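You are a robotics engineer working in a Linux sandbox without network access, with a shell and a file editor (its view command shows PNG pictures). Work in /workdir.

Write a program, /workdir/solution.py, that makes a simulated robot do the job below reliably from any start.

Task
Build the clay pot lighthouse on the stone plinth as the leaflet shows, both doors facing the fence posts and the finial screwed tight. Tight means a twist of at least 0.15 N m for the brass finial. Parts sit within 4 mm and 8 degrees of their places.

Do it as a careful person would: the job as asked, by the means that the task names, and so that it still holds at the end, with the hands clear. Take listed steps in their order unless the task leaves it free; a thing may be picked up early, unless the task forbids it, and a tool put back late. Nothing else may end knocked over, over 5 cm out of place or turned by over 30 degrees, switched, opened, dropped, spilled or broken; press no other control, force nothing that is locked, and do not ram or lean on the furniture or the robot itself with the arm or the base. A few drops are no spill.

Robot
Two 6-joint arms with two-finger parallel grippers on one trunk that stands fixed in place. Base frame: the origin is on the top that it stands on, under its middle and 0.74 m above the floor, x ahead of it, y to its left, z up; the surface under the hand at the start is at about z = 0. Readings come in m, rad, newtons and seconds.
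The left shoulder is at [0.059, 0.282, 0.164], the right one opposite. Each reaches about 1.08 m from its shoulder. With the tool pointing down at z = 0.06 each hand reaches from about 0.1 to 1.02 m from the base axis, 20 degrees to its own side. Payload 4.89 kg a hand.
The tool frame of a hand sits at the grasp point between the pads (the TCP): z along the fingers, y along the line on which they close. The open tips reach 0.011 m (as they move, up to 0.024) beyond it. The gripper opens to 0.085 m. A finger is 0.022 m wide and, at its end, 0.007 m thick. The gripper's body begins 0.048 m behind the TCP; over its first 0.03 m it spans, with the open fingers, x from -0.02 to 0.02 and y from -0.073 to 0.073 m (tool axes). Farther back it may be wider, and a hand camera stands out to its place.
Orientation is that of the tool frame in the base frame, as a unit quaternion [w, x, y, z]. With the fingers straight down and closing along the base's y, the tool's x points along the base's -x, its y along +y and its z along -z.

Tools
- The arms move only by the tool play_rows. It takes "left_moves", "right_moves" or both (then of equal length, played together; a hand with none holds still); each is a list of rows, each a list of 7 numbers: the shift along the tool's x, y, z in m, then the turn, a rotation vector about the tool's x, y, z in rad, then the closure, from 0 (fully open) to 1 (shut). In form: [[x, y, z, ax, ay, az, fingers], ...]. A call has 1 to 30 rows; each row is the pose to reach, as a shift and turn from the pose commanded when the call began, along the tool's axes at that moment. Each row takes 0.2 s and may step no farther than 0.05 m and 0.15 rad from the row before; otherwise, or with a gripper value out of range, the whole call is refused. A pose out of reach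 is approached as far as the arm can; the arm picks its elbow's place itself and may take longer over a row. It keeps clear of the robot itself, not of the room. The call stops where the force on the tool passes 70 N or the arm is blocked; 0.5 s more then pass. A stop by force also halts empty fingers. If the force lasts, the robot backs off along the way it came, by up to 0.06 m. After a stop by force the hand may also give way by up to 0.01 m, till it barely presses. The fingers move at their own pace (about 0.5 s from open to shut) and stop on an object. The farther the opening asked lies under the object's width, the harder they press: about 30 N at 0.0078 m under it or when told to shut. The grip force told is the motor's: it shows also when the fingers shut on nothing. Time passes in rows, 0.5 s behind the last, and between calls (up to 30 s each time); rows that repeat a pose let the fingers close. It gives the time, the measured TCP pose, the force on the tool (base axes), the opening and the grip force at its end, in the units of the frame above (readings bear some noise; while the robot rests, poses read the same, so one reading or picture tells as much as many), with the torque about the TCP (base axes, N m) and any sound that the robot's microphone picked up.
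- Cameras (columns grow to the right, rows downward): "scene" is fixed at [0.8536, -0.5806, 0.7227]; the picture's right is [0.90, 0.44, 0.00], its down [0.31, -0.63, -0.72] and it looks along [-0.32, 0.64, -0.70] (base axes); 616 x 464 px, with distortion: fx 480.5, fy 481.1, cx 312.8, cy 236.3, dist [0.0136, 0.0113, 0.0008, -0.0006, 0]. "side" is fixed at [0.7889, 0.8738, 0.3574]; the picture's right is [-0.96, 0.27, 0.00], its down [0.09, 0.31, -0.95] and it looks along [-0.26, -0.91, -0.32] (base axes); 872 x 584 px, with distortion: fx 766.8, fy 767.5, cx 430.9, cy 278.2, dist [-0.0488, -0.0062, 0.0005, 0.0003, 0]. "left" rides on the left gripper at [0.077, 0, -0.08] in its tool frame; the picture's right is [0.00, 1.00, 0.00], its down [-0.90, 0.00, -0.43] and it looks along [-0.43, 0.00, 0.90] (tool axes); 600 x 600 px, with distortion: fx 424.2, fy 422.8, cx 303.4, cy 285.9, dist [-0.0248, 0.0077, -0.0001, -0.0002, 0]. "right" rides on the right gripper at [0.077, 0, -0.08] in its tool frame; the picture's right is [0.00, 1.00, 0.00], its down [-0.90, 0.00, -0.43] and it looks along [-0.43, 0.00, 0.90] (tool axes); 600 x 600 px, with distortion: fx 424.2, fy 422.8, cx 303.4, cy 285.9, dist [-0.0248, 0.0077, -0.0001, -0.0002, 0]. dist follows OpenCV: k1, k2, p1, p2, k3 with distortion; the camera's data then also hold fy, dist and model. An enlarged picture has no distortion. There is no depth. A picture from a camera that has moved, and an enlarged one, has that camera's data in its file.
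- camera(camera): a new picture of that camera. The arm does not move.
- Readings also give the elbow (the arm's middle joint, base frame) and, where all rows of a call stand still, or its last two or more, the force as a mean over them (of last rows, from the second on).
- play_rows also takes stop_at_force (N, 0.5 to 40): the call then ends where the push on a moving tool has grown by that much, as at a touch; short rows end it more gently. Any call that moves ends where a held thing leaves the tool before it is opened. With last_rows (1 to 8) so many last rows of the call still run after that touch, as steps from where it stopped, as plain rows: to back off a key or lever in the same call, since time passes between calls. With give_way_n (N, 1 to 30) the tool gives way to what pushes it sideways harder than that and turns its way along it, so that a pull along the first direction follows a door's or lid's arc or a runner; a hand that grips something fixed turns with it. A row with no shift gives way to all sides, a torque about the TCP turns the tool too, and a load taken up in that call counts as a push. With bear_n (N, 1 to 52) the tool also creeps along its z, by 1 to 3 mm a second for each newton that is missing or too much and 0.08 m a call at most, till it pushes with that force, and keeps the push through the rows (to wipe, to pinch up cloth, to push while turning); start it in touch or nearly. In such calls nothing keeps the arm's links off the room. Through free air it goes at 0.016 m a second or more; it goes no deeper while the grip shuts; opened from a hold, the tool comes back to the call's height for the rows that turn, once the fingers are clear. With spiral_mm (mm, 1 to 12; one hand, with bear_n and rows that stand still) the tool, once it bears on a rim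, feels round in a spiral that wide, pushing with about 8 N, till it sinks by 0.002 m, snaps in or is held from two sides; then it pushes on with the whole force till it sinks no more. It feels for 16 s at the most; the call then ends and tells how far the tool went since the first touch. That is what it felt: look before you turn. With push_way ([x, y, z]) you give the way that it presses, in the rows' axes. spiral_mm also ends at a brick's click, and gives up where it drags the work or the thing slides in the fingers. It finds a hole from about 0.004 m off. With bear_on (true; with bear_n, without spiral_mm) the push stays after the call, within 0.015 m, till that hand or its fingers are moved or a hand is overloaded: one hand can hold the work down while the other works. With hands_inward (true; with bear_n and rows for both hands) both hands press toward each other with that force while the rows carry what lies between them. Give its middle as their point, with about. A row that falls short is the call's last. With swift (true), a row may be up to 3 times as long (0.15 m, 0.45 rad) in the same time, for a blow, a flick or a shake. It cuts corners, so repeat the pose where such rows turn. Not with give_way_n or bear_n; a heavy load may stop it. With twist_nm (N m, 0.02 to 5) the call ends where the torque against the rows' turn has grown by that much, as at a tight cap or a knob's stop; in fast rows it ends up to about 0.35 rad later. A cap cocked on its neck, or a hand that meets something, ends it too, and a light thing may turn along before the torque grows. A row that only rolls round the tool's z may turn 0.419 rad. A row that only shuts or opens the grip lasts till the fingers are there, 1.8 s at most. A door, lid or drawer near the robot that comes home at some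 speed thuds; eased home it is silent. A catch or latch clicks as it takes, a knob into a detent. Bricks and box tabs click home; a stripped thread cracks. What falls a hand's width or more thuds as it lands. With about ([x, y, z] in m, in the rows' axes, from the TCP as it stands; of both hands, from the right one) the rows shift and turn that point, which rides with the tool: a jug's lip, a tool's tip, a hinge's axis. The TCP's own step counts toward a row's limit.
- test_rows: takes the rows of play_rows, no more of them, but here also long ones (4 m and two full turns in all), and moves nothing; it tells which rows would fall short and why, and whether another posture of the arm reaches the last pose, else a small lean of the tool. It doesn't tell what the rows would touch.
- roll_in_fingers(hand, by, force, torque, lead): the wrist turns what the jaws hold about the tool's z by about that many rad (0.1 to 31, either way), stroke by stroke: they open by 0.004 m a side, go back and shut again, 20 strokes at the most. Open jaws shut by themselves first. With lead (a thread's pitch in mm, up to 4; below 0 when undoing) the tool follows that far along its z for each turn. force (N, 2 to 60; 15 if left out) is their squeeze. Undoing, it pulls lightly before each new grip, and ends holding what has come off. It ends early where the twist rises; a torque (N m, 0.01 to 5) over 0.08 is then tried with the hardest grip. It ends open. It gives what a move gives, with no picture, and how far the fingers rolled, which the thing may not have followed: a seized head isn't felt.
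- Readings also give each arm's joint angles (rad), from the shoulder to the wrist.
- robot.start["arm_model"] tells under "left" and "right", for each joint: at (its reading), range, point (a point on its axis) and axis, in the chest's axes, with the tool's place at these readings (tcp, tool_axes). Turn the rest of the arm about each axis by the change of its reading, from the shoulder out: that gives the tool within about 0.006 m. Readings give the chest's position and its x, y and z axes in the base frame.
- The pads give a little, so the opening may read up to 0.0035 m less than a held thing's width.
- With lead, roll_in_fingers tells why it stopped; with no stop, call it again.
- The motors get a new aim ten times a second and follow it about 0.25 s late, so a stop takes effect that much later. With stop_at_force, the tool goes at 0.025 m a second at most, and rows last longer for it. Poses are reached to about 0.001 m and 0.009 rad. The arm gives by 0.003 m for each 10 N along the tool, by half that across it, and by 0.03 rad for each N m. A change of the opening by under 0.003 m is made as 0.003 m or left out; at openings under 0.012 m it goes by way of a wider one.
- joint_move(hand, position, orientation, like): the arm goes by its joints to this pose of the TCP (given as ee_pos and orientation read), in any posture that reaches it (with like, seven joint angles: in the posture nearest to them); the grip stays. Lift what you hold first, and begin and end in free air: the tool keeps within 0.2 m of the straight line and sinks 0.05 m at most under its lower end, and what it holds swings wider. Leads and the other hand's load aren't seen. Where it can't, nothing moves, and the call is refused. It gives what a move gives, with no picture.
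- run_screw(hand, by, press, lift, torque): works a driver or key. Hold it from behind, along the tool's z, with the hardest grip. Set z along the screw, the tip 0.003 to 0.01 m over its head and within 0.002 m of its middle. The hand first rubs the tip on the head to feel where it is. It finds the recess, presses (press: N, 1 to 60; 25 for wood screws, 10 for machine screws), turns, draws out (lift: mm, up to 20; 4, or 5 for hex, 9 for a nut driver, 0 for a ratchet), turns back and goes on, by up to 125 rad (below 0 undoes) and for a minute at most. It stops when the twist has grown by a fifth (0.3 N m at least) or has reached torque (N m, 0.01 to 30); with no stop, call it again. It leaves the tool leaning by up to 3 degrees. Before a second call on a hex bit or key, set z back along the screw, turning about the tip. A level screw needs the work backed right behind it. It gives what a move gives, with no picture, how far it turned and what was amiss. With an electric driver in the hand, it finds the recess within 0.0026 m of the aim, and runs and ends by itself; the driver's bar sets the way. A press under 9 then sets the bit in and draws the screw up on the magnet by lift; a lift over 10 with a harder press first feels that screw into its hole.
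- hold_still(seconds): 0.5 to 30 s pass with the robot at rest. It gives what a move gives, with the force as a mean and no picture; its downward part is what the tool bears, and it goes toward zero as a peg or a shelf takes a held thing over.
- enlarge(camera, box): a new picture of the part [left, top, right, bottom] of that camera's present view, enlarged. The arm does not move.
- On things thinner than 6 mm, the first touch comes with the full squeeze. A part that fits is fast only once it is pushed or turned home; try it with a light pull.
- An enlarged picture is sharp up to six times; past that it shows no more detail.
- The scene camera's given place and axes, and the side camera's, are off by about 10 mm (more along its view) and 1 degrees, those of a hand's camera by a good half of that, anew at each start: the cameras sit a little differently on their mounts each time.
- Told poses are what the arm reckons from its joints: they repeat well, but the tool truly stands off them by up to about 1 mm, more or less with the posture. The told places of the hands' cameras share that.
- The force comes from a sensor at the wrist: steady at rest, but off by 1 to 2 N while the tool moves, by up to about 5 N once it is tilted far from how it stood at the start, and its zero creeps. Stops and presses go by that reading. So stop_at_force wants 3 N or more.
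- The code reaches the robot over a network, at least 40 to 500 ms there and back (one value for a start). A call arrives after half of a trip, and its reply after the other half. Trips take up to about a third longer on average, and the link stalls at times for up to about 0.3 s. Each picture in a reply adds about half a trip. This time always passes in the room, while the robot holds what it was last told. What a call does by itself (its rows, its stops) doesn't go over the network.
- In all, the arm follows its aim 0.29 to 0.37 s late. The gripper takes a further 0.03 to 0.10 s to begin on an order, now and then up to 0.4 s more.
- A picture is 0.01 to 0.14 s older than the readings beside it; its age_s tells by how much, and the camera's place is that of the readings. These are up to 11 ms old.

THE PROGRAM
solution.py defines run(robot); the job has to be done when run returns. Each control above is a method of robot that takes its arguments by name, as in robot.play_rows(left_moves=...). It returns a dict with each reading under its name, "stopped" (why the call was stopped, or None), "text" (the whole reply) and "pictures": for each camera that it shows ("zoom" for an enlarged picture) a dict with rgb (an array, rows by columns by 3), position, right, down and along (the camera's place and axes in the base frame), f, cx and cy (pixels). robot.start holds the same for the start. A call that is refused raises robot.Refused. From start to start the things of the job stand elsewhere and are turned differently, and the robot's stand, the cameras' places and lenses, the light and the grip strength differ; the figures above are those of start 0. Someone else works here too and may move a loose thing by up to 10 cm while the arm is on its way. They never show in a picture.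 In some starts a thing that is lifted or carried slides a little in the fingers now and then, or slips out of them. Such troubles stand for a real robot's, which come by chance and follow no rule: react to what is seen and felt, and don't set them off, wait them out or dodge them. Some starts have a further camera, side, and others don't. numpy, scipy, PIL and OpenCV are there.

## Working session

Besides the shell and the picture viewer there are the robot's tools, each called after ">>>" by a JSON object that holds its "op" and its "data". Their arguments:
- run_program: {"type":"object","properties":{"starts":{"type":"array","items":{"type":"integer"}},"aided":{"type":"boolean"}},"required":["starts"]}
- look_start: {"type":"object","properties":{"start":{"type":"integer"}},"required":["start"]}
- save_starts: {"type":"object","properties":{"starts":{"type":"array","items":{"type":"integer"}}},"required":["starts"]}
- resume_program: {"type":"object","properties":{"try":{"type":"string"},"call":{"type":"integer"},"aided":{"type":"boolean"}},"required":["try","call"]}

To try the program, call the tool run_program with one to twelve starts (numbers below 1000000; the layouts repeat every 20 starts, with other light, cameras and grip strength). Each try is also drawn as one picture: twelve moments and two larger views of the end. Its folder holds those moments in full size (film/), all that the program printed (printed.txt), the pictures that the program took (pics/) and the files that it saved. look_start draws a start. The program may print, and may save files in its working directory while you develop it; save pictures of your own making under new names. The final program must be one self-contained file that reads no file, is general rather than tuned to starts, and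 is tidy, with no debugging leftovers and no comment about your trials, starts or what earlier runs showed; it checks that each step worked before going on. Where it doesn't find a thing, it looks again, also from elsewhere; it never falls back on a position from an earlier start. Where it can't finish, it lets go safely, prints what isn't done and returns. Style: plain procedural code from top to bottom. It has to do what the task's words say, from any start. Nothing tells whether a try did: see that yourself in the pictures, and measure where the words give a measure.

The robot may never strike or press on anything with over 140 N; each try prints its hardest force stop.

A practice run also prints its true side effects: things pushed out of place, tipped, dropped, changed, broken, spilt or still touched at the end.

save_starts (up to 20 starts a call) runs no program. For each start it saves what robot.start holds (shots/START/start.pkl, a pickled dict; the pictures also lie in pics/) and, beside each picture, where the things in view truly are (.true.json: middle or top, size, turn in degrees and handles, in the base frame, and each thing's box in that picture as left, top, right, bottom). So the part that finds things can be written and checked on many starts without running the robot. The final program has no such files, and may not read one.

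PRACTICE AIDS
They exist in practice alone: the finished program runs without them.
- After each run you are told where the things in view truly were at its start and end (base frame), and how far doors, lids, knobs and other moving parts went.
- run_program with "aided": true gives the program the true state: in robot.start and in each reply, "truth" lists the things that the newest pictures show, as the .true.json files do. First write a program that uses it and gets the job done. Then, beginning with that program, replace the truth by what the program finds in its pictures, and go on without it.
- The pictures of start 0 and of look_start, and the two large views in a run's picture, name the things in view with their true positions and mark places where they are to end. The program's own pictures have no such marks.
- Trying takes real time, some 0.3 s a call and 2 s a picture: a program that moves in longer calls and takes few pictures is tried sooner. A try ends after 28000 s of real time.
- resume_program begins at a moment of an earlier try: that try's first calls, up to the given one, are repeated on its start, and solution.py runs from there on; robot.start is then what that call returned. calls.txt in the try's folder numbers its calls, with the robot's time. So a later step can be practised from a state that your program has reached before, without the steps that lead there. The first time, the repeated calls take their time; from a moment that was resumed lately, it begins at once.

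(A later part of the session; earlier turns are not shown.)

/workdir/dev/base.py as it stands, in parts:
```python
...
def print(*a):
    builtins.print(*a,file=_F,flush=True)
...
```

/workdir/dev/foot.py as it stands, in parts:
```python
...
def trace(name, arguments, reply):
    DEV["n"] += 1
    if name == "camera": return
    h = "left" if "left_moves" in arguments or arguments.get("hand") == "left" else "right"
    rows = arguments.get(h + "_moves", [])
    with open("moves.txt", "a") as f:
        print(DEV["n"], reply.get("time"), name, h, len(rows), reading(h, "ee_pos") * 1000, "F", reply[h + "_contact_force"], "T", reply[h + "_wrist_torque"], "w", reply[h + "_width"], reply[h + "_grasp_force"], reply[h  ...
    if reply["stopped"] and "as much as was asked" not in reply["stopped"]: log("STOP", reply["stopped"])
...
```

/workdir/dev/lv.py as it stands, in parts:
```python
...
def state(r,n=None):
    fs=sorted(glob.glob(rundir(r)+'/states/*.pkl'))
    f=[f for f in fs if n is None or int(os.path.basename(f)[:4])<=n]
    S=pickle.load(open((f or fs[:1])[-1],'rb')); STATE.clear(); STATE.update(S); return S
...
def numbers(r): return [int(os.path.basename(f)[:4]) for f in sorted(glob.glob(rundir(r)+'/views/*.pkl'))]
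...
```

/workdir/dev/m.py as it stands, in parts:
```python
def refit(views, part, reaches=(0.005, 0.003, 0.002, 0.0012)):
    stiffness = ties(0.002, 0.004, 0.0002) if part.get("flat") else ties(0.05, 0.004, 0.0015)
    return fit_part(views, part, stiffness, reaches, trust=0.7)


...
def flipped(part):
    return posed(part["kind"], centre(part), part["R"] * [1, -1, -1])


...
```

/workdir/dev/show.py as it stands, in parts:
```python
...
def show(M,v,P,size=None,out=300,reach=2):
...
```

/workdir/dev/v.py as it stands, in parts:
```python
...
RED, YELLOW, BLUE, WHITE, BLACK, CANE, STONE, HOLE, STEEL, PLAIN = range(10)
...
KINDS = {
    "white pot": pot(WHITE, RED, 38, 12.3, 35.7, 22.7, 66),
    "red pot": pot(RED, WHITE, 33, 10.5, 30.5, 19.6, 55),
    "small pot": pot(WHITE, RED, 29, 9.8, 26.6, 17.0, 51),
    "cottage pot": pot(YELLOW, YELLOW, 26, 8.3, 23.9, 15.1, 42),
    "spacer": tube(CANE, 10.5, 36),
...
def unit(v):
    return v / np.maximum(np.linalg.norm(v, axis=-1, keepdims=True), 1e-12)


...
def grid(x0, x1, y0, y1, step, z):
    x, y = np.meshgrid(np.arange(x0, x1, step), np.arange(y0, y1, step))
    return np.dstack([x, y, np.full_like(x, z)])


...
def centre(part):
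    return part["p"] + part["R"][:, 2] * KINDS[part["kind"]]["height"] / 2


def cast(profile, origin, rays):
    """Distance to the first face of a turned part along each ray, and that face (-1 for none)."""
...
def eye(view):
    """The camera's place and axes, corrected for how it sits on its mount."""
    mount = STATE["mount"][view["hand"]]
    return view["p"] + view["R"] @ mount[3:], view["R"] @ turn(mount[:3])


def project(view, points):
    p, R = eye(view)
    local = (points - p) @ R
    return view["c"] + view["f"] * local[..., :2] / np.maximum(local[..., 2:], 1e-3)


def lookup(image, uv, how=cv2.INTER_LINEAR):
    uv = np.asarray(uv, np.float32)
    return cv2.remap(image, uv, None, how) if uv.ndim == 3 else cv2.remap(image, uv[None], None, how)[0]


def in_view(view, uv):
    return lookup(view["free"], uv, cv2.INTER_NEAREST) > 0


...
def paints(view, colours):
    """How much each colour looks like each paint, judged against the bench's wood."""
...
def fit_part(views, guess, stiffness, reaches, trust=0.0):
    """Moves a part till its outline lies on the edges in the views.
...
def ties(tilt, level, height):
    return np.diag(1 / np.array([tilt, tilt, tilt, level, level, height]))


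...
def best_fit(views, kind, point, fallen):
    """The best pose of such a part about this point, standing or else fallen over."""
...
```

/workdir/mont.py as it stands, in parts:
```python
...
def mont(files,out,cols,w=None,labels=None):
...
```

View /tmp/o.png

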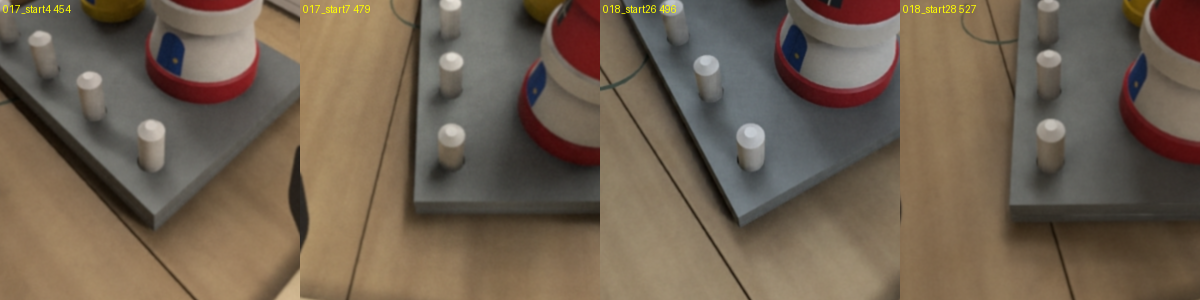

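```bash
cd /workdir && cat ed.py && cat > /tmp/c.py <<'E'
from dev.lv import *
import time
def coverage(views, part):
    """How much of the part's silhouette shows its paints, as the mean over the views."""
    kind, shares = KINDS[part["kind"]], []
    size = np.hypot(kind["radius"], kind["height"] / 2)
    for view in views:
        p, R = eye(view)
        points = centre(part) + grid(-size, size, -size, size, size / 40, 0).reshape(-1, 3) @ R.T
        faces = cast(kind["profile"], (p - part["p"]) @ part["R"], unit(points - p) @ part["R"])[1]
        uv, paint = project(view, points), kind["faces"][faces]
        seen = (faces >= 0) & (paint < HOLE) & in_view(view, uv)
        if seen.sum() > 0.5 * (faces >= 0).sum():
            shares.append(paints(view, lookup(view["img"], uv[seen]))[np.arange(seen.sum()), paint[seen]].mean())
    return np.mean(shares) if shares else 0.0
for r,n in (('017_start4',427),('017_start7',395),('018_start26',472),('018_start39',456),('018_start28',503)):
    ns=[k for k in numbers(r) if k<=n][-2:]
    S0=state(r,n-1)
    part=[p for p in S0['loose'] if p['kind']=='post' and not p['flat']][0]
    views=[view(r,k) for k in ns]
    fits=[refit(views, guess, (0.005, 0.003, 0.002, 0.001, 0.0008)) for guess in (part, flipped(part))]
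    for f in fits: print(r,centre(f)*1000,f['R'][:,2].round(2),'%.2f'%f['score'],[round(coverage([v],f),3) for v in views])
    for f in fits: print('   flipped in place',[round(coverage([v],flipped(f)),3) for v in views])
# survey
for r in ('018_start28','018_start26','017_start7','017_start4'):
    S=state(r,43); 
    ns=[k for k in numbers(r) if k<=43]
    views=[view(r,k) for k in ns[:6]+ns[10:16]]
    print(r,[(p['kind'][:7],round(p['score'],2),round(coverage(views,p),2)) for p in S['loose']])
    if r=='018_start28':
      for pt in ([.3887,.4154,0],[.39,.425,0],[.39,.435,0]):
        for fallen in (0,1):
            f=best_fit(views,'post',np.array(pt),fallen); print(fallen,centre(f)*1000,f['R'][:,2].round(2),f['score'],coverage(views,f))
E
python3 -c "import sys; sys.path.insert(0,'/workdir'); exec(open('/tmp/c.py').read())" 2>&1 | sed 's/np.float[0-9]*//g'
```

```text
class Ed:
    def __init__(s,f): s.f='/workdir/dev/'+f; s.s=open(s.f).read()
    def __call__(s,a,b):
        assert s.s.count(a)==1,(s.s.count(a),a); s.s=s.s.replace(a,b); open(s.f,'w').write(s.s)
    def fn(s,name,new):
        import re
        i=s.s.index('\ndef %s('%name)+1; m=re.search(r'\n\n\n(?=\S)',s.s[i:]); j=i+m.start() if m else len(s.s)-1
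        s.s=s.s[:i]+new.strip('\n')+s.s[j:]; open(s.f,'w').write(s.s)
m=Ed('m.py'); v=Ed('v.py')
017_start4 [657.6 149.6   7.6] [-1. -0.  0.] 0.66 [(0.833), (0.864)]
017_start4 [659.5 149.6   7.7] [1. 0. 0.] 0.61 [(0.851), (0.878)]
   flipped in place [(0.818), (0.84)]
   flipped in place [(0.843), (0.882)]
017_start7 [588.7 472.    8. ] [ 0.   1.  -0.2] 0.70 [(0.698), (0.72)]
017_start7 [588.7 471.2   8.3] [-0.  -1.   0.3] 0.58 [(0.691), (0.71)]
   flipped in place [(0.692), (0.697)]
   flipped in place [(0.685), (0.718)]
018_start26 [568.7 372.2   7.5] [ 0.1  1.  -0.1] 0.72 [(0.803), (0.696)]
018_start26 [568.7 371.5   7.5] [-0.1 -1.   0.1] 0.60 [(0.796), (0.687)]
   flipped in place [(0.789), (0.684)]
   flipped in place [(0.796), (0.68)]
018_start39 [674.5 236.9   6.8] [-1.  0.  0.] 0.77 [(0.722), (0.707)]
018_start39 [676.3 236.9   6.8] [ 1. -0. -0.] 1.00 [(0.731), (0.713)]
   flipped in place [(0.717), (0.696)]
   flipped in place [(0.712), (0.695)]
018_start28 [390.  424.9   6.9] [ 0.1  1.  -0. ] 0.95 [(0.736), (0.636)]
018_start28 [389.9 424.4   6.8] [-0.1 -1.   0. ] 0.72 [(0.724), (0.626)]
   flipped in place [(0.718), (0.619)]
   flipped in place [(0.734), (0.635)]
018_start28 [('white p', 0.98, (0.71)), ('red pot', 0.8, (0.83)), ('small p', 0.99, (0.68)), ('saucer', 0.98, (0.77)), ('cottage', 0.97, (0.93)), ('cottage', 1.0, (0.92)), ('lantern', 0.91, (0.97)), ('bead', 0.89, (0.85)), ('finial', 0.98, (0.65)), ('spacer', 0.93, (0.95)), ('spacer', 0.94, (0.99)), ('post', 0.89, (0.5)), ('post', 0.89, (0.48)), ('post', 0.9, (0.59)), ('post', 0.61, (0.69))]
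0 [389.2 417.2  21.9] [0.1 0.2 1. ] 0.605271463034632 0.7021349
1 [389.7 425.    7.6] [ 0.1  1.  -0. ] 0.8920678810648447 0.7081987
0 [390.1 427.1  18.6] [0.1 0.2 1. ] 0.6058060304898376 0.70156527
1 [390.  425.8   9.2] [ 0.1  1.  -0.2] 0.9935065710250243 0.7232486
0 [390.6 433.2  23.1] [0.  0.1 1. ] 0.6282181996895103 0.6113921
1 [390.  426.6   9.2] [ 0.1  0.9 -0.3] 0.8842854915494697 0.724063
018_start26 [('white p', 0.93, (0.6)), ('red pot', 0.91, (0.82)), ('small p', 0.91, (0.67)), ('saucer', 0.95, (0.79)), ('cottage', 0.95, (0.97)), ('cottage', 1.0, (0.94)), ('lantern', 0.96, (0.96)), ('bead', 0.92, (0.82)), ('finial', 1.0, (0.69)), ('spacer', 0.96, (0.99)), ('post', 0.92, (0.62)), ('post', 0.88, (0.64)), ('post', 0.95, (0.59)), ('post', 0.85, (0.77)), ('spacer', 0.88, (0.72))]
017_start7 [('white p', 1.0, (0.71)), ('red pot', 0.86, (0.83)), ('small p', 0.97, (0.79)), ('saucer', 0.85, (0.86)), ('cottage', 0.83, (0.83)), ('cottage', 0.99, (0.88)), ('lantern', 0.97, (0.93)), ('bead', 0.88, (0.83)), ('finial', 0.92, (0.61)), ('spacer', 0.96, (0.93)), ('spacer', 0.81, (0.8)), ('post', 0.92, (0.52)), ('post', 0.8, (0.5)), ('post', 0.94, (0.5)), ('post', 0.82, (0.72))]
017_start4 [('white p', 0.87, (0.65)), ('red pot', 0.87, (0.82)), ('small p', 0.97, (0.66)), ('saucer', 0.94, (0.85)), ('cottage', 0.9, (0.96)), ('cottage', 1.0, (0.95)), ('lantern', 0.95, (0.93)), ('bead', 0.93, (0.83)), ('finial', 0.94, (0.65)), ('spacer', 0.9, (0.79)), ('spacer', 0.85, (0.86)), ('post', 0.89, (0.65)), ('post', 0.96, (0.64)), ('post', 0.84, (0.6)), ('post', 0.64, (0.73))]
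```

```bash
cd /workdir && cat > /tmp/c2.py <<'E'
from dev.lv import *
ims=[];labs=[]
for r,n in (('017_start4',427),('017_start7',395),('018_start26',472)):
    ns=[k for k in numbers(r) if k<=n][-2:]
    S0=state(r,n-1)
    part=[p for p in S0['loose'] if p['kind']=='post' and not p['flat']][0]
    views=[view(r,k) for k in ns]
    fits=[refit(views, guess, (0.005, 0.003, 0.002, 0.001, 0.0008)) for guess in (part, flipped(part))]
    for f in fits:
        for v in views: ims.append(show(M,v,f,out=340)); labs.append('%s %.2f %s'%(r,f['score'],v['hand']))
mont(ims,'/tmp/o.png',4,340,labs)
E
python3 -c "import sys; sys.path.insert(0,'/workdir'); exec(open('/tmp/c2.py').read())"
```

```text
(no output)
```

View /tmp/o.png

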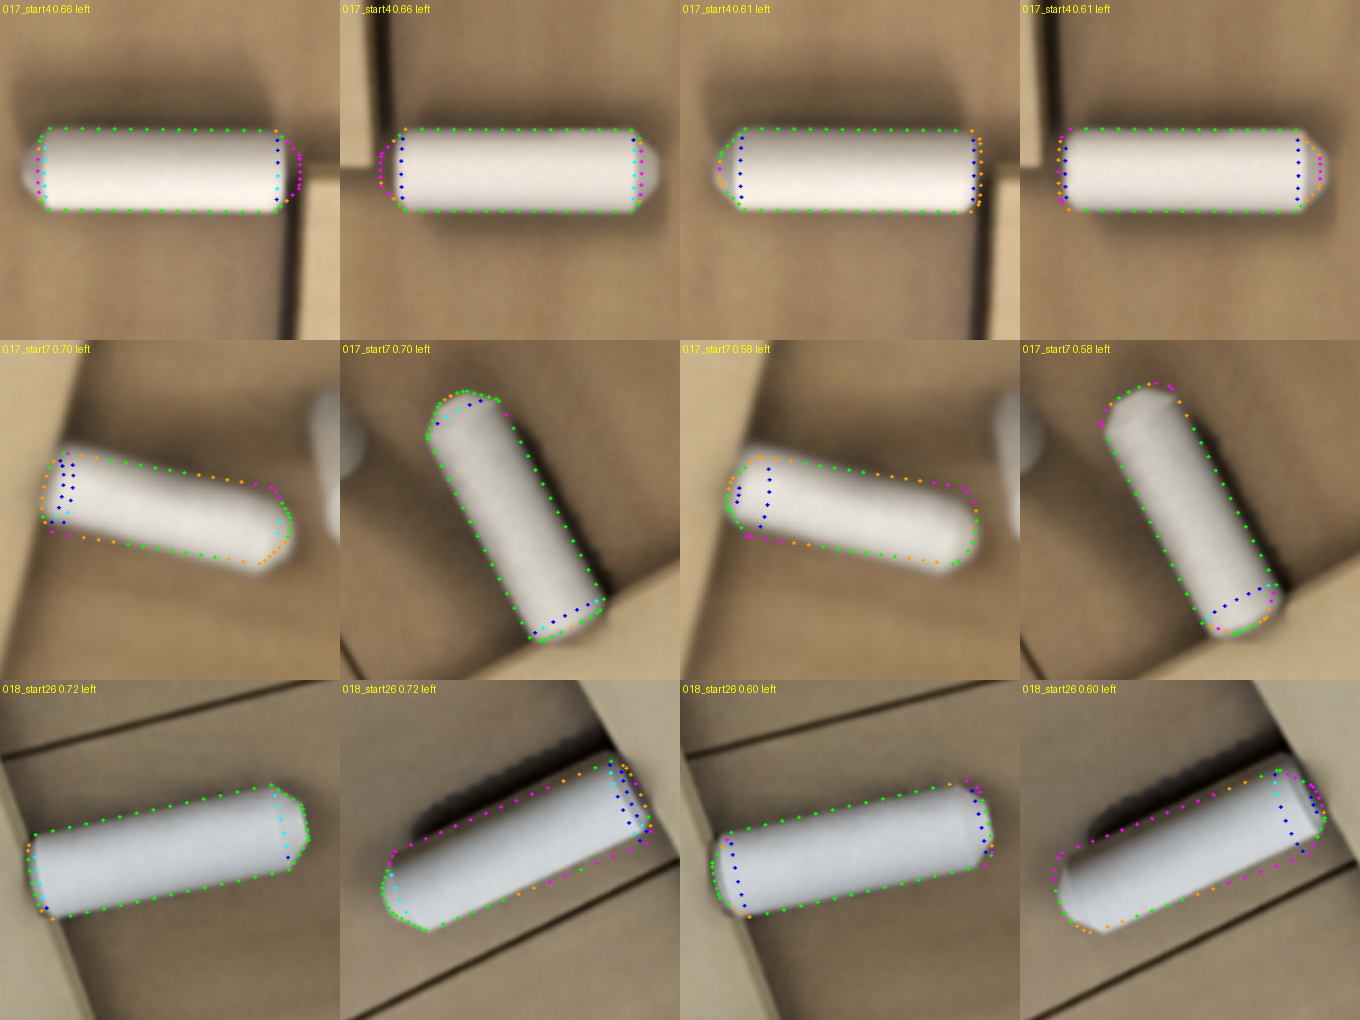

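```bash
cd /workdir && cat > /tmp/c3.py <<'E'
from dev.lv import *
exec(open('/tmp/c.py').read().split('for r,n in')[0])
for r,n in (('017_start4',427),('017_start7',395),('018_start26',472),('018_start39',456),('018_start28',503)):
    ns=[k for k in numbers(r) if k<=n][-2:]+([k for k in numbers(r) if k>n][1:4] if '39' not in r and 'start7' not in r else [])
    S0=state(r,n-1)
    part=[p for p in S0['loose'] if p['kind']=='post' and not p['flat']][0]
    views=[view(r,k) for k in ns]
    part=refit(views[:2],part)
    print(r,ns)
    for guess in (part,flipped(part)):
      for trust in (0,0.7):
        out=[]
        for v in views:
            fits=[fit_part([v],dict(guess,p=guess['p']+s*guess['R'][:,2]),ties(0.05,0.004,0.0015),(0.002,0.0012,0.0008,0.0008),trust) for s in np.arange(-3,3.1,1.5)/1000]
            f=max(fits,key=lambda f:f['score'])
            out.append('%.2f/%.3f'%(f['score'],max(coverage([v],g) for g in fits)))
        print('  ',guess['R'][:,2].round(1),trust,out)
E
python3 -c "import sys; sys.path.insert(0,'/workdir'); exec(open('/tmp/c3.py').read())"
```

```text
017_start4 [424, 427, 431, 433, 437]
   [-1. -0.  0.] 0 ['0.74/0.852', '0.75/0.879', '0.90/0.862', '0.69/0.698', '0.00/0.000']
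   [-1. -0.  0.] 0.7 ['0.77/0.851', '0.77/0.878', '0.90/0.862', '0.82/0.699', '0.22/0.000']
   [ 1.  0. -0.] 0 ['1.00/0.858', '1.00/0.885', '0.89/0.870', '0.71/0.725', '0.00/0.000']
   [ 1.  0. -0.] 0.7 ['1.00/0.858', '1.00/0.885', '0.89/0.870', '0.83/0.728', '0.18/0.000']
017_start7 [392, 395]
   [ 0.   1.  -0.2] 0 ['0.96/0.726', '0.98/0.724']
   [ 0.   1.  -0.2] 0.7 ['0.96/0.725', '0.98/0.724']
   [-0.  -1.   0.2] 0 ['0.85/0.716', '0.74/0.715']
   [-0.  -1.   0.2] 0.7 ['0.83/0.716', '0.76/0.715']
018_start26 [469, 472, 477, 479, 483]
   [ 0.1  1.  -0.1] 0 ['0.99/0.814', '0.57/0.707', '0.82/0.729', '0.77/0.691', '0.00/0.000']
   [ 0.1  1.  -0.1] 0.7 ['0.96/0.814', '0.64/0.702', '0.84/0.729', '0.84/0.677', '0.28/0.000']
   [-0.1 -1.   0.1] 0 ['0.80/0.804', '0.39/0.697', '0.86/0.718', '0.76/0.681', '0.00/0.000']
   [-0.1 -1.   0.1] 0.7 ['0.81/0.804', '0.47/0.692', '0.91/0.715', '0.85/0.675', '0.26/0.000']
018_start39 [453, 456]
   [-1.  0.  0.] 0 ['0.76/0.718', '0.79/0.709']
   [-1.  0.  0.] 0.7 ['0.80/0.719', '0.80/0.709']
   [ 1. -0. -0.] 0 ['1.00/0.725', '1.00/0.714']
   [ 1. -0. -0.] 0.7 ['1.00/0.725', '1.00/0.714']
018_start28 [500, 503, 508, 510, 514]
   [ 0.1  1.  -0. ] 0 ['0.98/0.734', '0.79/0.633', '0.96/0.735', '0.76/0.742', '0.00/0.000']
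   [ 0.1  1.  -0. ] 0.7 ['0.96/0.736', '0.91/0.632', '0.96/0.736', '0.75/0.742', '0.48/0.000']
   [-0.1 -1.   0. ] 0 ['0.73/0.731', '0.59/0.631', '0.96/0.708', '0.76/0.719', '0.00/0.000']
   [-0.1 -1.   0. ] 0.7 ['0.76/0.732', '0.71/0.628', '0.97/0.708', '0.75/0.712', '0.48/0.000']
```

```bash
cd /workdir && grep -B4 -A8 "TROUBLE" runs/018_start26/trace.txt | cut -c1-160; grep -B4 -A6 "TROUBLE the cott" runs/018_start39/trace.txt | cut -c1-160; echo; grep -h "plan" runs/01[78]*/trace.txt | awk '{for(i=1;i<=NF;i++) if($i=="cost" && $(i+1)>8) print}' | cut -c1-150; echo; grep -h "placed" runs/01[78]*/trace.txt | awk '{print $NF, $4,$5}' | sort -n | head -20; grep -h "held tight" runs/01[78]*/trace.txt | awk '{print $(NF-2)}' | sort -n | head -12 | tr '\n' ' '; grep -h "confirm" runs/01[78]*/trace.txt | awk '{print $NF, $4,$5}' | sort -n | head -24 | tr '\n' ';'
```

```text
 284  541.4 watch [-0.1 -0.4  0. ] -0.17 1.00
 284  541.4 plan finial cost 2.2 left tilt 0 roll 75 yaw 0 [479.4 314.1   9.1] [428.4  25.8 215.9]
 287  551.7 confirm finial [-0. -0.  0.] lean 0.0 score 0.98
 289  553.9 confirm finial [0.4 1.  0. ] lean 0.0 score 0.00
 289  553.9 TROUBLE the finial isn't where it was
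 293  559.1 watch [-0.2 -0.4  0. ] -0.16 0.98
 302  582.1 found finial [491.4 258.2  21. ] lean 0.0 score 0.94 True False
 303  582.1 watch [-0.1 -0.4  0. ] -0.17 1.00
 303  582.1 plan finial cost 3.1 left tilt 0 roll 75 yaw 0 [491.4 258.2   9. ] [428.4  25.8 215.9]
 305  586.0 confirm finial [-0.2 -0.1  0. ] lean 0.0 score 0.96
 307  588.2 confirm finial [0.1 0.1 0. ] lean 0.0 score 0.98
 309  591.3 confirm finial [0.1 0.1 0.5] lean 0.0 score 0.99
 311  594.3 gripped 23.2 24.0
 301  653.0 watch [ 0.2 -0.6  0. ] -0.02 0.99
 301  653.0 plan cottage pot cost 2.6 right tilt 0 roll 135 yaw 0 [ 384.6 -234.3    9. ] [421.5   8.2  22. ]
 304  663.0 confirm cottage pot [0.8 0.8 0. ] lean 0.0 score 0.90
 306  665.1 confirm cottage pot [-0.3 -0.3 -0. ] lean 0.0 score 0.03
 306  665.1 TROUBLE the cottage pot isn't where it was
 310  670.2 watch [ 0.4 -0.3  0. ] -0.03 0.98
 317  687.2 found cottage pot [ 484.6 -231.3   30.2] lean 0.0 score 0.93 True True
 318  687.2 watch [ 0.4 -0.3  0. ] -0.02 0.98
 318  687.2 plan cottage pot cost 2.4 right tilt -20 roll 150 yaw 0 [ 484.6 -231.3    9.2] [421.5   8.2  22. ]
 320  694.3 confirm cottage pot [-0.2 -0.1 -0. ] lean 0.0 score 0.93
 322  696.4 confirm cottage pot [0.2 0.  0.1] lean 0.1 score 0.93

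 403  863.1 plan post cost 8.4 left tilt 40 roll 270 yaw 75 [480.9 493.8  -0. ] [454.3 116.6  10. ]
 441  941.3 plan post cost 11.4 left tilt 40 roll 255 yaw 90 [564.9 473.3   0. ] [448.4 165.3  10. ]
 395  869.3 plan post cost 8.3 left tilt 40 roll 270 yaw -240 [566.3 498.6   0. ] [520.   71.7  10. ]
 419  929.1 plan post cost 10.8 left tilt 40 roll 45 yaw 0 [548.4 574.    0. ] [512.7 121.9  10. ]
 444  985.2 plan post cost 75.8 left tilt 60 roll 0 yaw 90 [588.  449.8  11.2] [506.1 171.4  10. ]

0.55 post [-0.
0.56 post [
0.58 post [
0.59 post [-0.1
0.61 finial [-0.4
0.61 post [
0.62 post [0.1
0.63 post [
0.63 post [-0.1
0.63 post [-0.5
0.64 post [
0.64 post [
0.65 post [
0.65 post [-0.
0.65 post [-0.1
0.65 post [-0.5
0.66 post [-0.1
0.67 post [
0.67 post [-0.1
0.68 post [-0.6
0.45 0.46 0.57 0.58 0.65 0.65 0.66 0.67 0.67 0.67 0.68 0.69 0.00 finial [0.4;0.03 cottage pot;0.15 post [-0.5;0.30 post [;0.34 post [-1.5;0.37 post [-0.3;0.67 spacer [;0.71 bead [-0.2;0.72 post [;0.73 bead [-0.1;0.73 post [;0.74 spacer [;0.74 white pot;0.75 bead [-0.;0.75 post [-0.5;0.75 spacer [;0.75 spacer [-0.1;0.76 post [;0.76 red pot;0.76 spacer [;0.77 post [-0.;0.77 spacer [-0.2;0.78 post [;0.78 post [;
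```

```bash
cd /workdir && cat > /tmp/d.py <<'E'
from dev.lv import *
import re
rows=[]
for f in glob.glob('runs/01[78]*/trace.txt'):
    r=f.split('/')[1]
    for l in open(f):
        w=l.split()
        if 'placed post' in l: rows.append(('p',float(w[-1]),r,int(w[0])))
        if 'held tight' in l: rows.append(('h',float(w[-3]),r,int(w[0])))
ims=[];labs=[]
for t,sc,r,n in sorted(x for x in rows if x[0]=='p')[:6]:
    S=state(r,n+3); v=view(r,n); part=S['built'][-1]
    ims.append(show(M,v,part,out=320)); labs.append('%s %d %.2f'%(r,n,sc))
for t,sc,r,n in sorted(x for x in rows if x[0]=='h')[:6]:
    S=state(r,n+4); v=view(r,n); v['screens']=[]; h=S['held']; p,R=v['tool']
    part=dict(kind=h['kind'],p=p+R@h['p'],R=R@h['R'])
    ims.append(show(M,v,part,out=320)); labs.append('%s %d %.2f'%(r,n,sc))
mont(ims,'/tmp/o.png',4,320,labs)
E
python3 -c "import sys; sys.path.insert(0,'/workdir'); exec(open('/tmp/d.py').read())"
```

```text
(no output)
```

View /tmp/o.png

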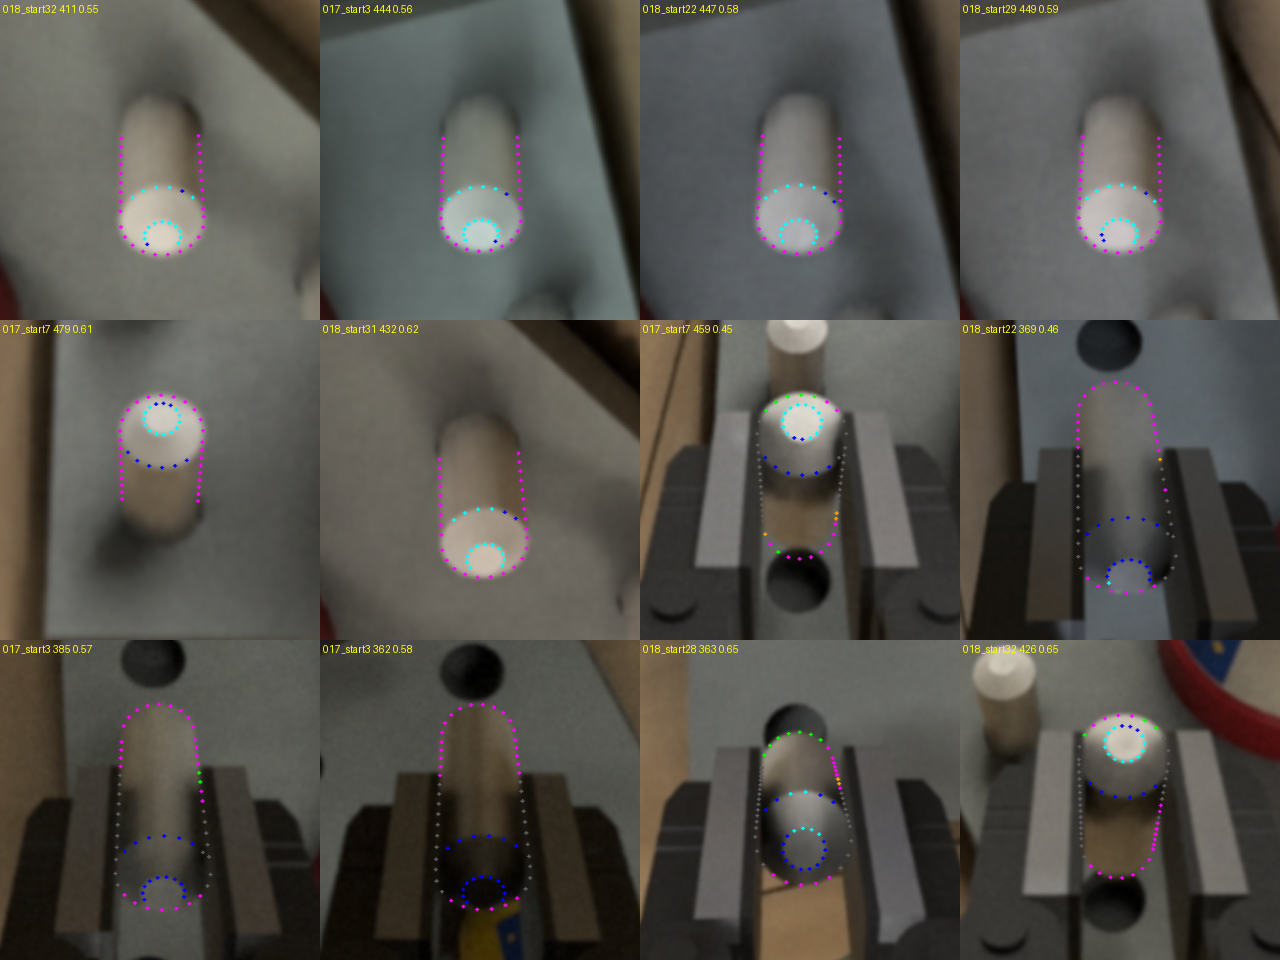

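```bash
cd /workdir && cat > /tmp/e.py <<'E'
import glob,re,sys
import numpy as np
for f in sorted(glob.glob('runs/%s*/trace.txt'%sys.argv[1])):
    L=open(f).read().split('\n'); kind=''
    for i,l in enumerate(L):
        if ' plan ' in l: kind=l[12:60]
        if 'held tight' in l:
            a=[np.array(x.split(),float) for x in re.findall(r'\[(.*?)\]',l+L[i+1])]
            s=[float(x.split()[-3]) for x in (l,L[i+1])]
            if abs(a[0]).max()>1.3 or s[1]>s[0]+0.08 or s[0]<0.5: print(f[5:16],kind,'|',l[:4],a[0],s[0],a[2],a[3],s[1])
        if 'thread [' in l and 'thread [0. 0. 0.]' not in l and 'finial' not in kind: print(f[5:16],kind,l)
        if 'seated' in l:
            a=[np.array(x.split(),float) for x in re.findall(r'\[(.*?)\]',l)]
            if abs(a[0][2])>2.2 or np.linalg.norm(a[1][:2])>3: print(f[5:16],kind,l)
E
python3 /tmp/e.py '01[78]'; grep -h "door error" runs/018*/trace.txt | awk '{printf $NF" "}'
```

```text
017_start10 plan cottage roof cost 2.5 left tilt 0 roll 30 y  334  741.6 thread [1.5 0.2 0. ] [ 1.2  0.1 -2.7] [0.8 0.2 1. ]
017_start10 plan cottage roof cost 2.5 left tilt 0 roll 30 y  335  743.1 thread [1.5 0.2 0. ] [ 1.1  0.6 -2.7] [ 0.1 -0.1  0.9]
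017_start10 plan cottage roof cost 2.5 left tilt 0 roll 30 y  338  748.2 thread [0.2 1.5 0. ] [ 0.2  1.  -3.1] [-0.5 -1.4  1. ]
017_start10 plan cottage roof cost 2.5 left tilt 0 roll 30 y  340  751.2 thread [0.2 1.5 0. ] [-0.1  0.6 -3.6] [-0.5 -1.7  1.3]
017_start10 plan cottage roof cost 2.5 left tilt 0 roll 30 y  343  756.7 thread [-1.3  0.7  0. ] [-1.   0.4 -3.9] [ 1.4 -1.5 -0.6]
017_start10 plan cottage roof cost 2.5 left tilt 0 roll 30 y  345  759.2 thread [-1.3  0.7  0. ] [-0.9  0.5 -5. ] [ 1.6 -0.8 -0.6]
017_start10 plan post cost 8.4 left tilt 40 roll 270 yaw 75   425  918.2 thread [1.5 0.2 0. ] [ 0.7  0.6 -0.7] [-1.4  0.7  1.2]
017_start10 plan post cost 8.4 left tilt 40 roll 270 yaw 75   427  921.1 thread [1.5 0.2 0. ] [ 0.6  0.6 -0.9] [-1.   0.3  0.7]
017_start10 plan post cost 8.4 left tilt 40 roll 270 yaw 75   430  926.0 thread [0.2 1.5 0. ] [ 0.5  1.4 -1.1] [-0.4  0.2  0.7]
017_start10 plan post cost 8.4 left tilt 40 roll 270 yaw 75   431  927.6 thread [0.2 1.5 0. ] [ 0.5  1.3 -1.1] [-0.5  0.4  0.7]
017_start10 plan post cost 8.4 left tilt 40 roll 270 yaw 75   434  932.8 thread [-1.3  0.7  0. ] [-0.9  0.7 -5.3] [-1.1 -0.3 -0.4]
017_start3/ plan small pot cost 2.0 right tilt 60 roll 135 y  192  369.8 seated [0.2 0.4 3.3] [-0.1  0.4  1.8]
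017_start3/ plan post cost 1.5 right tilt 0 roll 150 yaw 0 [ |  362 [ 0.5 -0.1  0.1] 0.58 [ 0.7 -0.1  0.3] [ 0.3  1.2 -0. ] 0.68
017_start7/ plan post cost 75.8 left tilt 60 roll 0 yaw 90 [ |  459 [-0.  -0.1 -0.2] 0.45 [ 2.   0.1 -2.4] [-0.3  2.3 -0.5] 0.54
017_start7/ plan post cost 75.8 left tilt 60 roll 0 yaw 90 [  467 1040.4 thread [1.5 0.2 0. ] [ 1.4  0.6 -1.2] [-0.4 -0.7  0.4]
017_start7/ plan post cost 75.8 left tilt 60 roll 0 yaw 90 [  468 1041.9 thread [1.5 0.2 0. ] [ 1.4  0.6 -1.2] [-0.5 -0.3  0.7]
017_start7/ plan post cost 75.8 left tilt 60 roll 0 yaw 90 [  471 1047.0 thread [0.2 1.5 0. ] [-0.5  1.8 -3.1] [-0.8  0.5  0. ]
017_start7/ plan post cost 75.8 left tilt 60 roll 0 yaw 90 [  472 1048.6 thread [0.2 1.5 0. ] [-0.5  1.9 -4.8] [ 0.1 -0.1  0.1]
018_start22 plan post cost 1.9 right tilt 0 roll 90 yaw 0 [6 |  369 [ 0.2  0.1 -0.1] 0.46 [ 3.4 -0.2  3.8] [-0.3 -9.4 -0. ] 0.4
018_start22 plan post cost 1.9 right tilt 0 roll 90 yaw 0 [6  377  719.6 thread [1.5 0.2 0. ] [ 1.3  0.6 -0.2] [0.9 0.6 1. ]
018_start22 plan post cost 1.9 right tilt 0 roll 90 yaw 0 [6  378  721.0 thread [1.5 0.2 0. ] [ 1.1  0.7 -0.4] [0.7 1.  1.2]
018_start22 plan post cost 1.9 right tilt 0 roll 90 yaw 0 [6  381  724.6 thread [0.2 1.5 0. ] [1.2 2.2 0.4] [0.1 0.  1.1]
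018_start22 plan post cost 1.9 right tilt 0 roll 90 yaw 0 [6  382  726.0 thread [0.2 1.5 0. ] [1.3 2.2 0.4] [0.3 0.1 1.2]
018_start22 plan post cost 1.9 right tilt 0 roll 90 yaw 0 [6  385  730.1 thread [-1.3  0.7  0. ] [-0.7  0.2 -0.7] [1.4 0.1 0.7]
018_start22 plan post cost 1.9 right tilt 0 roll 90 yaw 0 [6  387  732.5 thread [-1.3  0.7  0. ] [-0.5  0.7 -0.9] [ 1.4 -0.8  1. ]
018_start22 plan post cost 1.9 right tilt 0 roll 90 yaw 0 [6  390  736.7 thread [-1.1 -1.1  0. ] [-0.8 -0.9 -0.9] [1.  0.8 0.7]
018_start22 plan post cost 1.9 right tilt 0 roll 90 yaw 0 [6  392  739.4 thread [-1.1 -1.1  0. ] [-0.6 -0.4 -4.2] [2.  2.1 2. ]
018_start25 plan spacer cost 2.5 right tilt 40 roll 315 yaw   153  347.9 thread [1.5 0.2 0. ] [ 1.3  0.5 -1.4] [-0.4 -0.1  1. ]
018_start25 plan spacer cost 2.5 right tilt 40 roll 315 yaw   154  349.7 thread [1.5 0.2 0. ] [ 1.2  0.3 -1.6] [-0.5 -0.6  1. ]
018_start25 plan spacer cost 2.5 right tilt 40 roll 315 yaw   157  355.0 thread [0.2 1.5 0. ] [ 0.7  1.1 -1. ] [-0.3 -0.1  0.6]
018_start25 plan spacer cost 2.5 right tilt 40 roll 315 yaw   158  356.8 thread [0.2 1.5 0. ] [ 0.6  0.8 -1.3] [-0.4 -0.2  0.8]
018_start25 plan spacer cost 2.5 right tilt 40 roll 315 yaw   161  362.3 thread [-1.3  0.7  0. ] [-1.1  0.7 -2. ] [ 0.2 -0.5  0.8]
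018_start25 plan spacer cost 2.5 right tilt 40 roll 315 yaw   162  364.1 thread [-1.3  0.7  0. ] [-1.1  0.5 -2.3] [-0.2 -0.5  1. ]
018_start25 plan spacer cost 2.5 right tilt 40 roll 315 yaw   165  369.5 thread [-1.1 -1.1  0. ] [-0.9 -0.7 -3.7] [ 1.2 -0.4 -0.1]
018_start25 plan spacer cost 2.5 right tilt 40 roll 315 yaw   167  372.4 thread [-1.1 -1.1  0. ] [-1.  -0.7 -5.3] [ 0.7  0.  -0.2]
018_start25 plan small pot cost 2.2 right tilt 40 roll 120 y  203  453.7 seated [-0.3  0.4  2.9] [ 0.3 -0.1  1.4]
018_start25 plan cottage pot cost 1.8 right tilt 40 roll 330  345  846.6 seated [ 0.1 -0.4  2.3] [-1.1 -0.9  1.1]
018_start25 plan cottage roof cost 2.2 right tilt 0 roll 30   373  897.8 thread [1.5 0.2 0. ] [ 1.7  0.7 -1.8] [-0.5 -0.7  1.1]
018_start25 plan cottage roof cost 2.2 right tilt 0 roll 30   374  899.6 thread [1.5 0.2 0. ] [ 1.5  0.7 -2.1] [-0.3 -0.8  1. ]
018_start25 plan cottage roof cost 2.2 right tilt 0 roll 30   377  904.8 thread [0.2 1.5 0. ] [ 0.7  1.  -2. ] [-0.1 -0.7  0.9]
018_start25 plan cottage roof cost 2.2 right tilt 0 roll 30   378  906.6 thread [0.2 1.5 0. ] [ 0.6  0.7 -2.3] [-0.5 -1.   0.9]
018_start25 plan cottage roof cost 2.2 right tilt 0 roll 30   381  912.2 thread [-1.3  0.7  0. ] [-0.7  0.7 -2.4] [ 0.4 -1.1  1.4]
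018_start25 plan cottage roof cost 2.2 right tilt 0 roll 30   382  914.0 thread [-1.3  0.7  0. ] [-0.8  0.7 -2.4] [ 0.8 -1.6  1.6]
018_start25 plan cottage roof cost 2.2 right tilt 0 roll 30   385  919.8 thread [-1.1 -1.1  0. ] [-0.9 -0.7 -3.5] [ 0.5 -0.5  1.3]
018_start25 plan cottage roof cost 2.2 right tilt 0 roll 30   386  921.5 thread [-1.1 -1.1  0. ] [-0.9 -1.  -3.6] [2.6 0.7 3.2]
018_start25 plan cottage roof cost 2.2 right tilt 0 roll 30   389  927.1 thread [ 0.7 -1.3  0. ] [ 0.  -1.4 -3.6] [-0.1  0.9  0.8]
018_start25 plan cottage roof cost 2.2 right tilt 0 roll 30   390  928.7 thread [ 0.7 -1.3  0. ] [ 0.1 -1.2 -4.7] [-1.8  1.7  1.5]
018_start26 plan cottage roof cost 2.2 right tilt 0 roll 30   377  821.5 thread [1.5 0.2 0. ] [ 1.6  0.6 -1.6] [ 0.1 -0.4  1.2]
018_start26 plan cottage roof cost 2.2 right tilt 0 roll 30   378  823.0 thread [1.5 0.2 0. ] [ 1.5  0.5 -1.8] [-0.1 -0.5  0.9]
018_start26 plan cottage roof cost 2.2 right tilt 0 roll 30   381  827.6 thread [0.2 1.5 0. ] [ 0.7  1.3 -2.1] [-0.1  0.6  0.9]
018_start26 plan cottage roof cost 2.2 right tilt 0 roll 30   382  829.2 thread [0.2 1.5 0. ] [ 0.5  1.2 -2.3] [0.  0.5 0.8]
018_start26 plan cottage roof cost 2.2 right tilt 0 roll 30   385  834.2 thread [-1.3  0.7  0. ] [-1.   0.8 -3.4] [-0.2 -0.6  0.8]
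018_start26 plan cottage roof cost 2.2 right tilt 0 roll 30   386  835.7 thread [-1.3  0.7  0. ] [-1.1  0.3 -6.1] [-0.5 -1.  -0.1]
018_start28 plan small pot cost 2.0 right tilt 40 roll 330 y  184  381.2 seated [0.3 0.3 2.4] [ 0.7 -0.2  1.4]
018_start29 plan small pot cost 2.0 right tilt 60 roll 120 y  178  352.7 seated [0.  0.6 2.7] [-0.7  0.3  1.4]
-1.0 0.0 0.0 -1.0 -1.0 -1.0 -0.0 -1.0 -1.0 0.0 -1.0 -1.0 -1.0 0.0 -0.0 -1.0 
```

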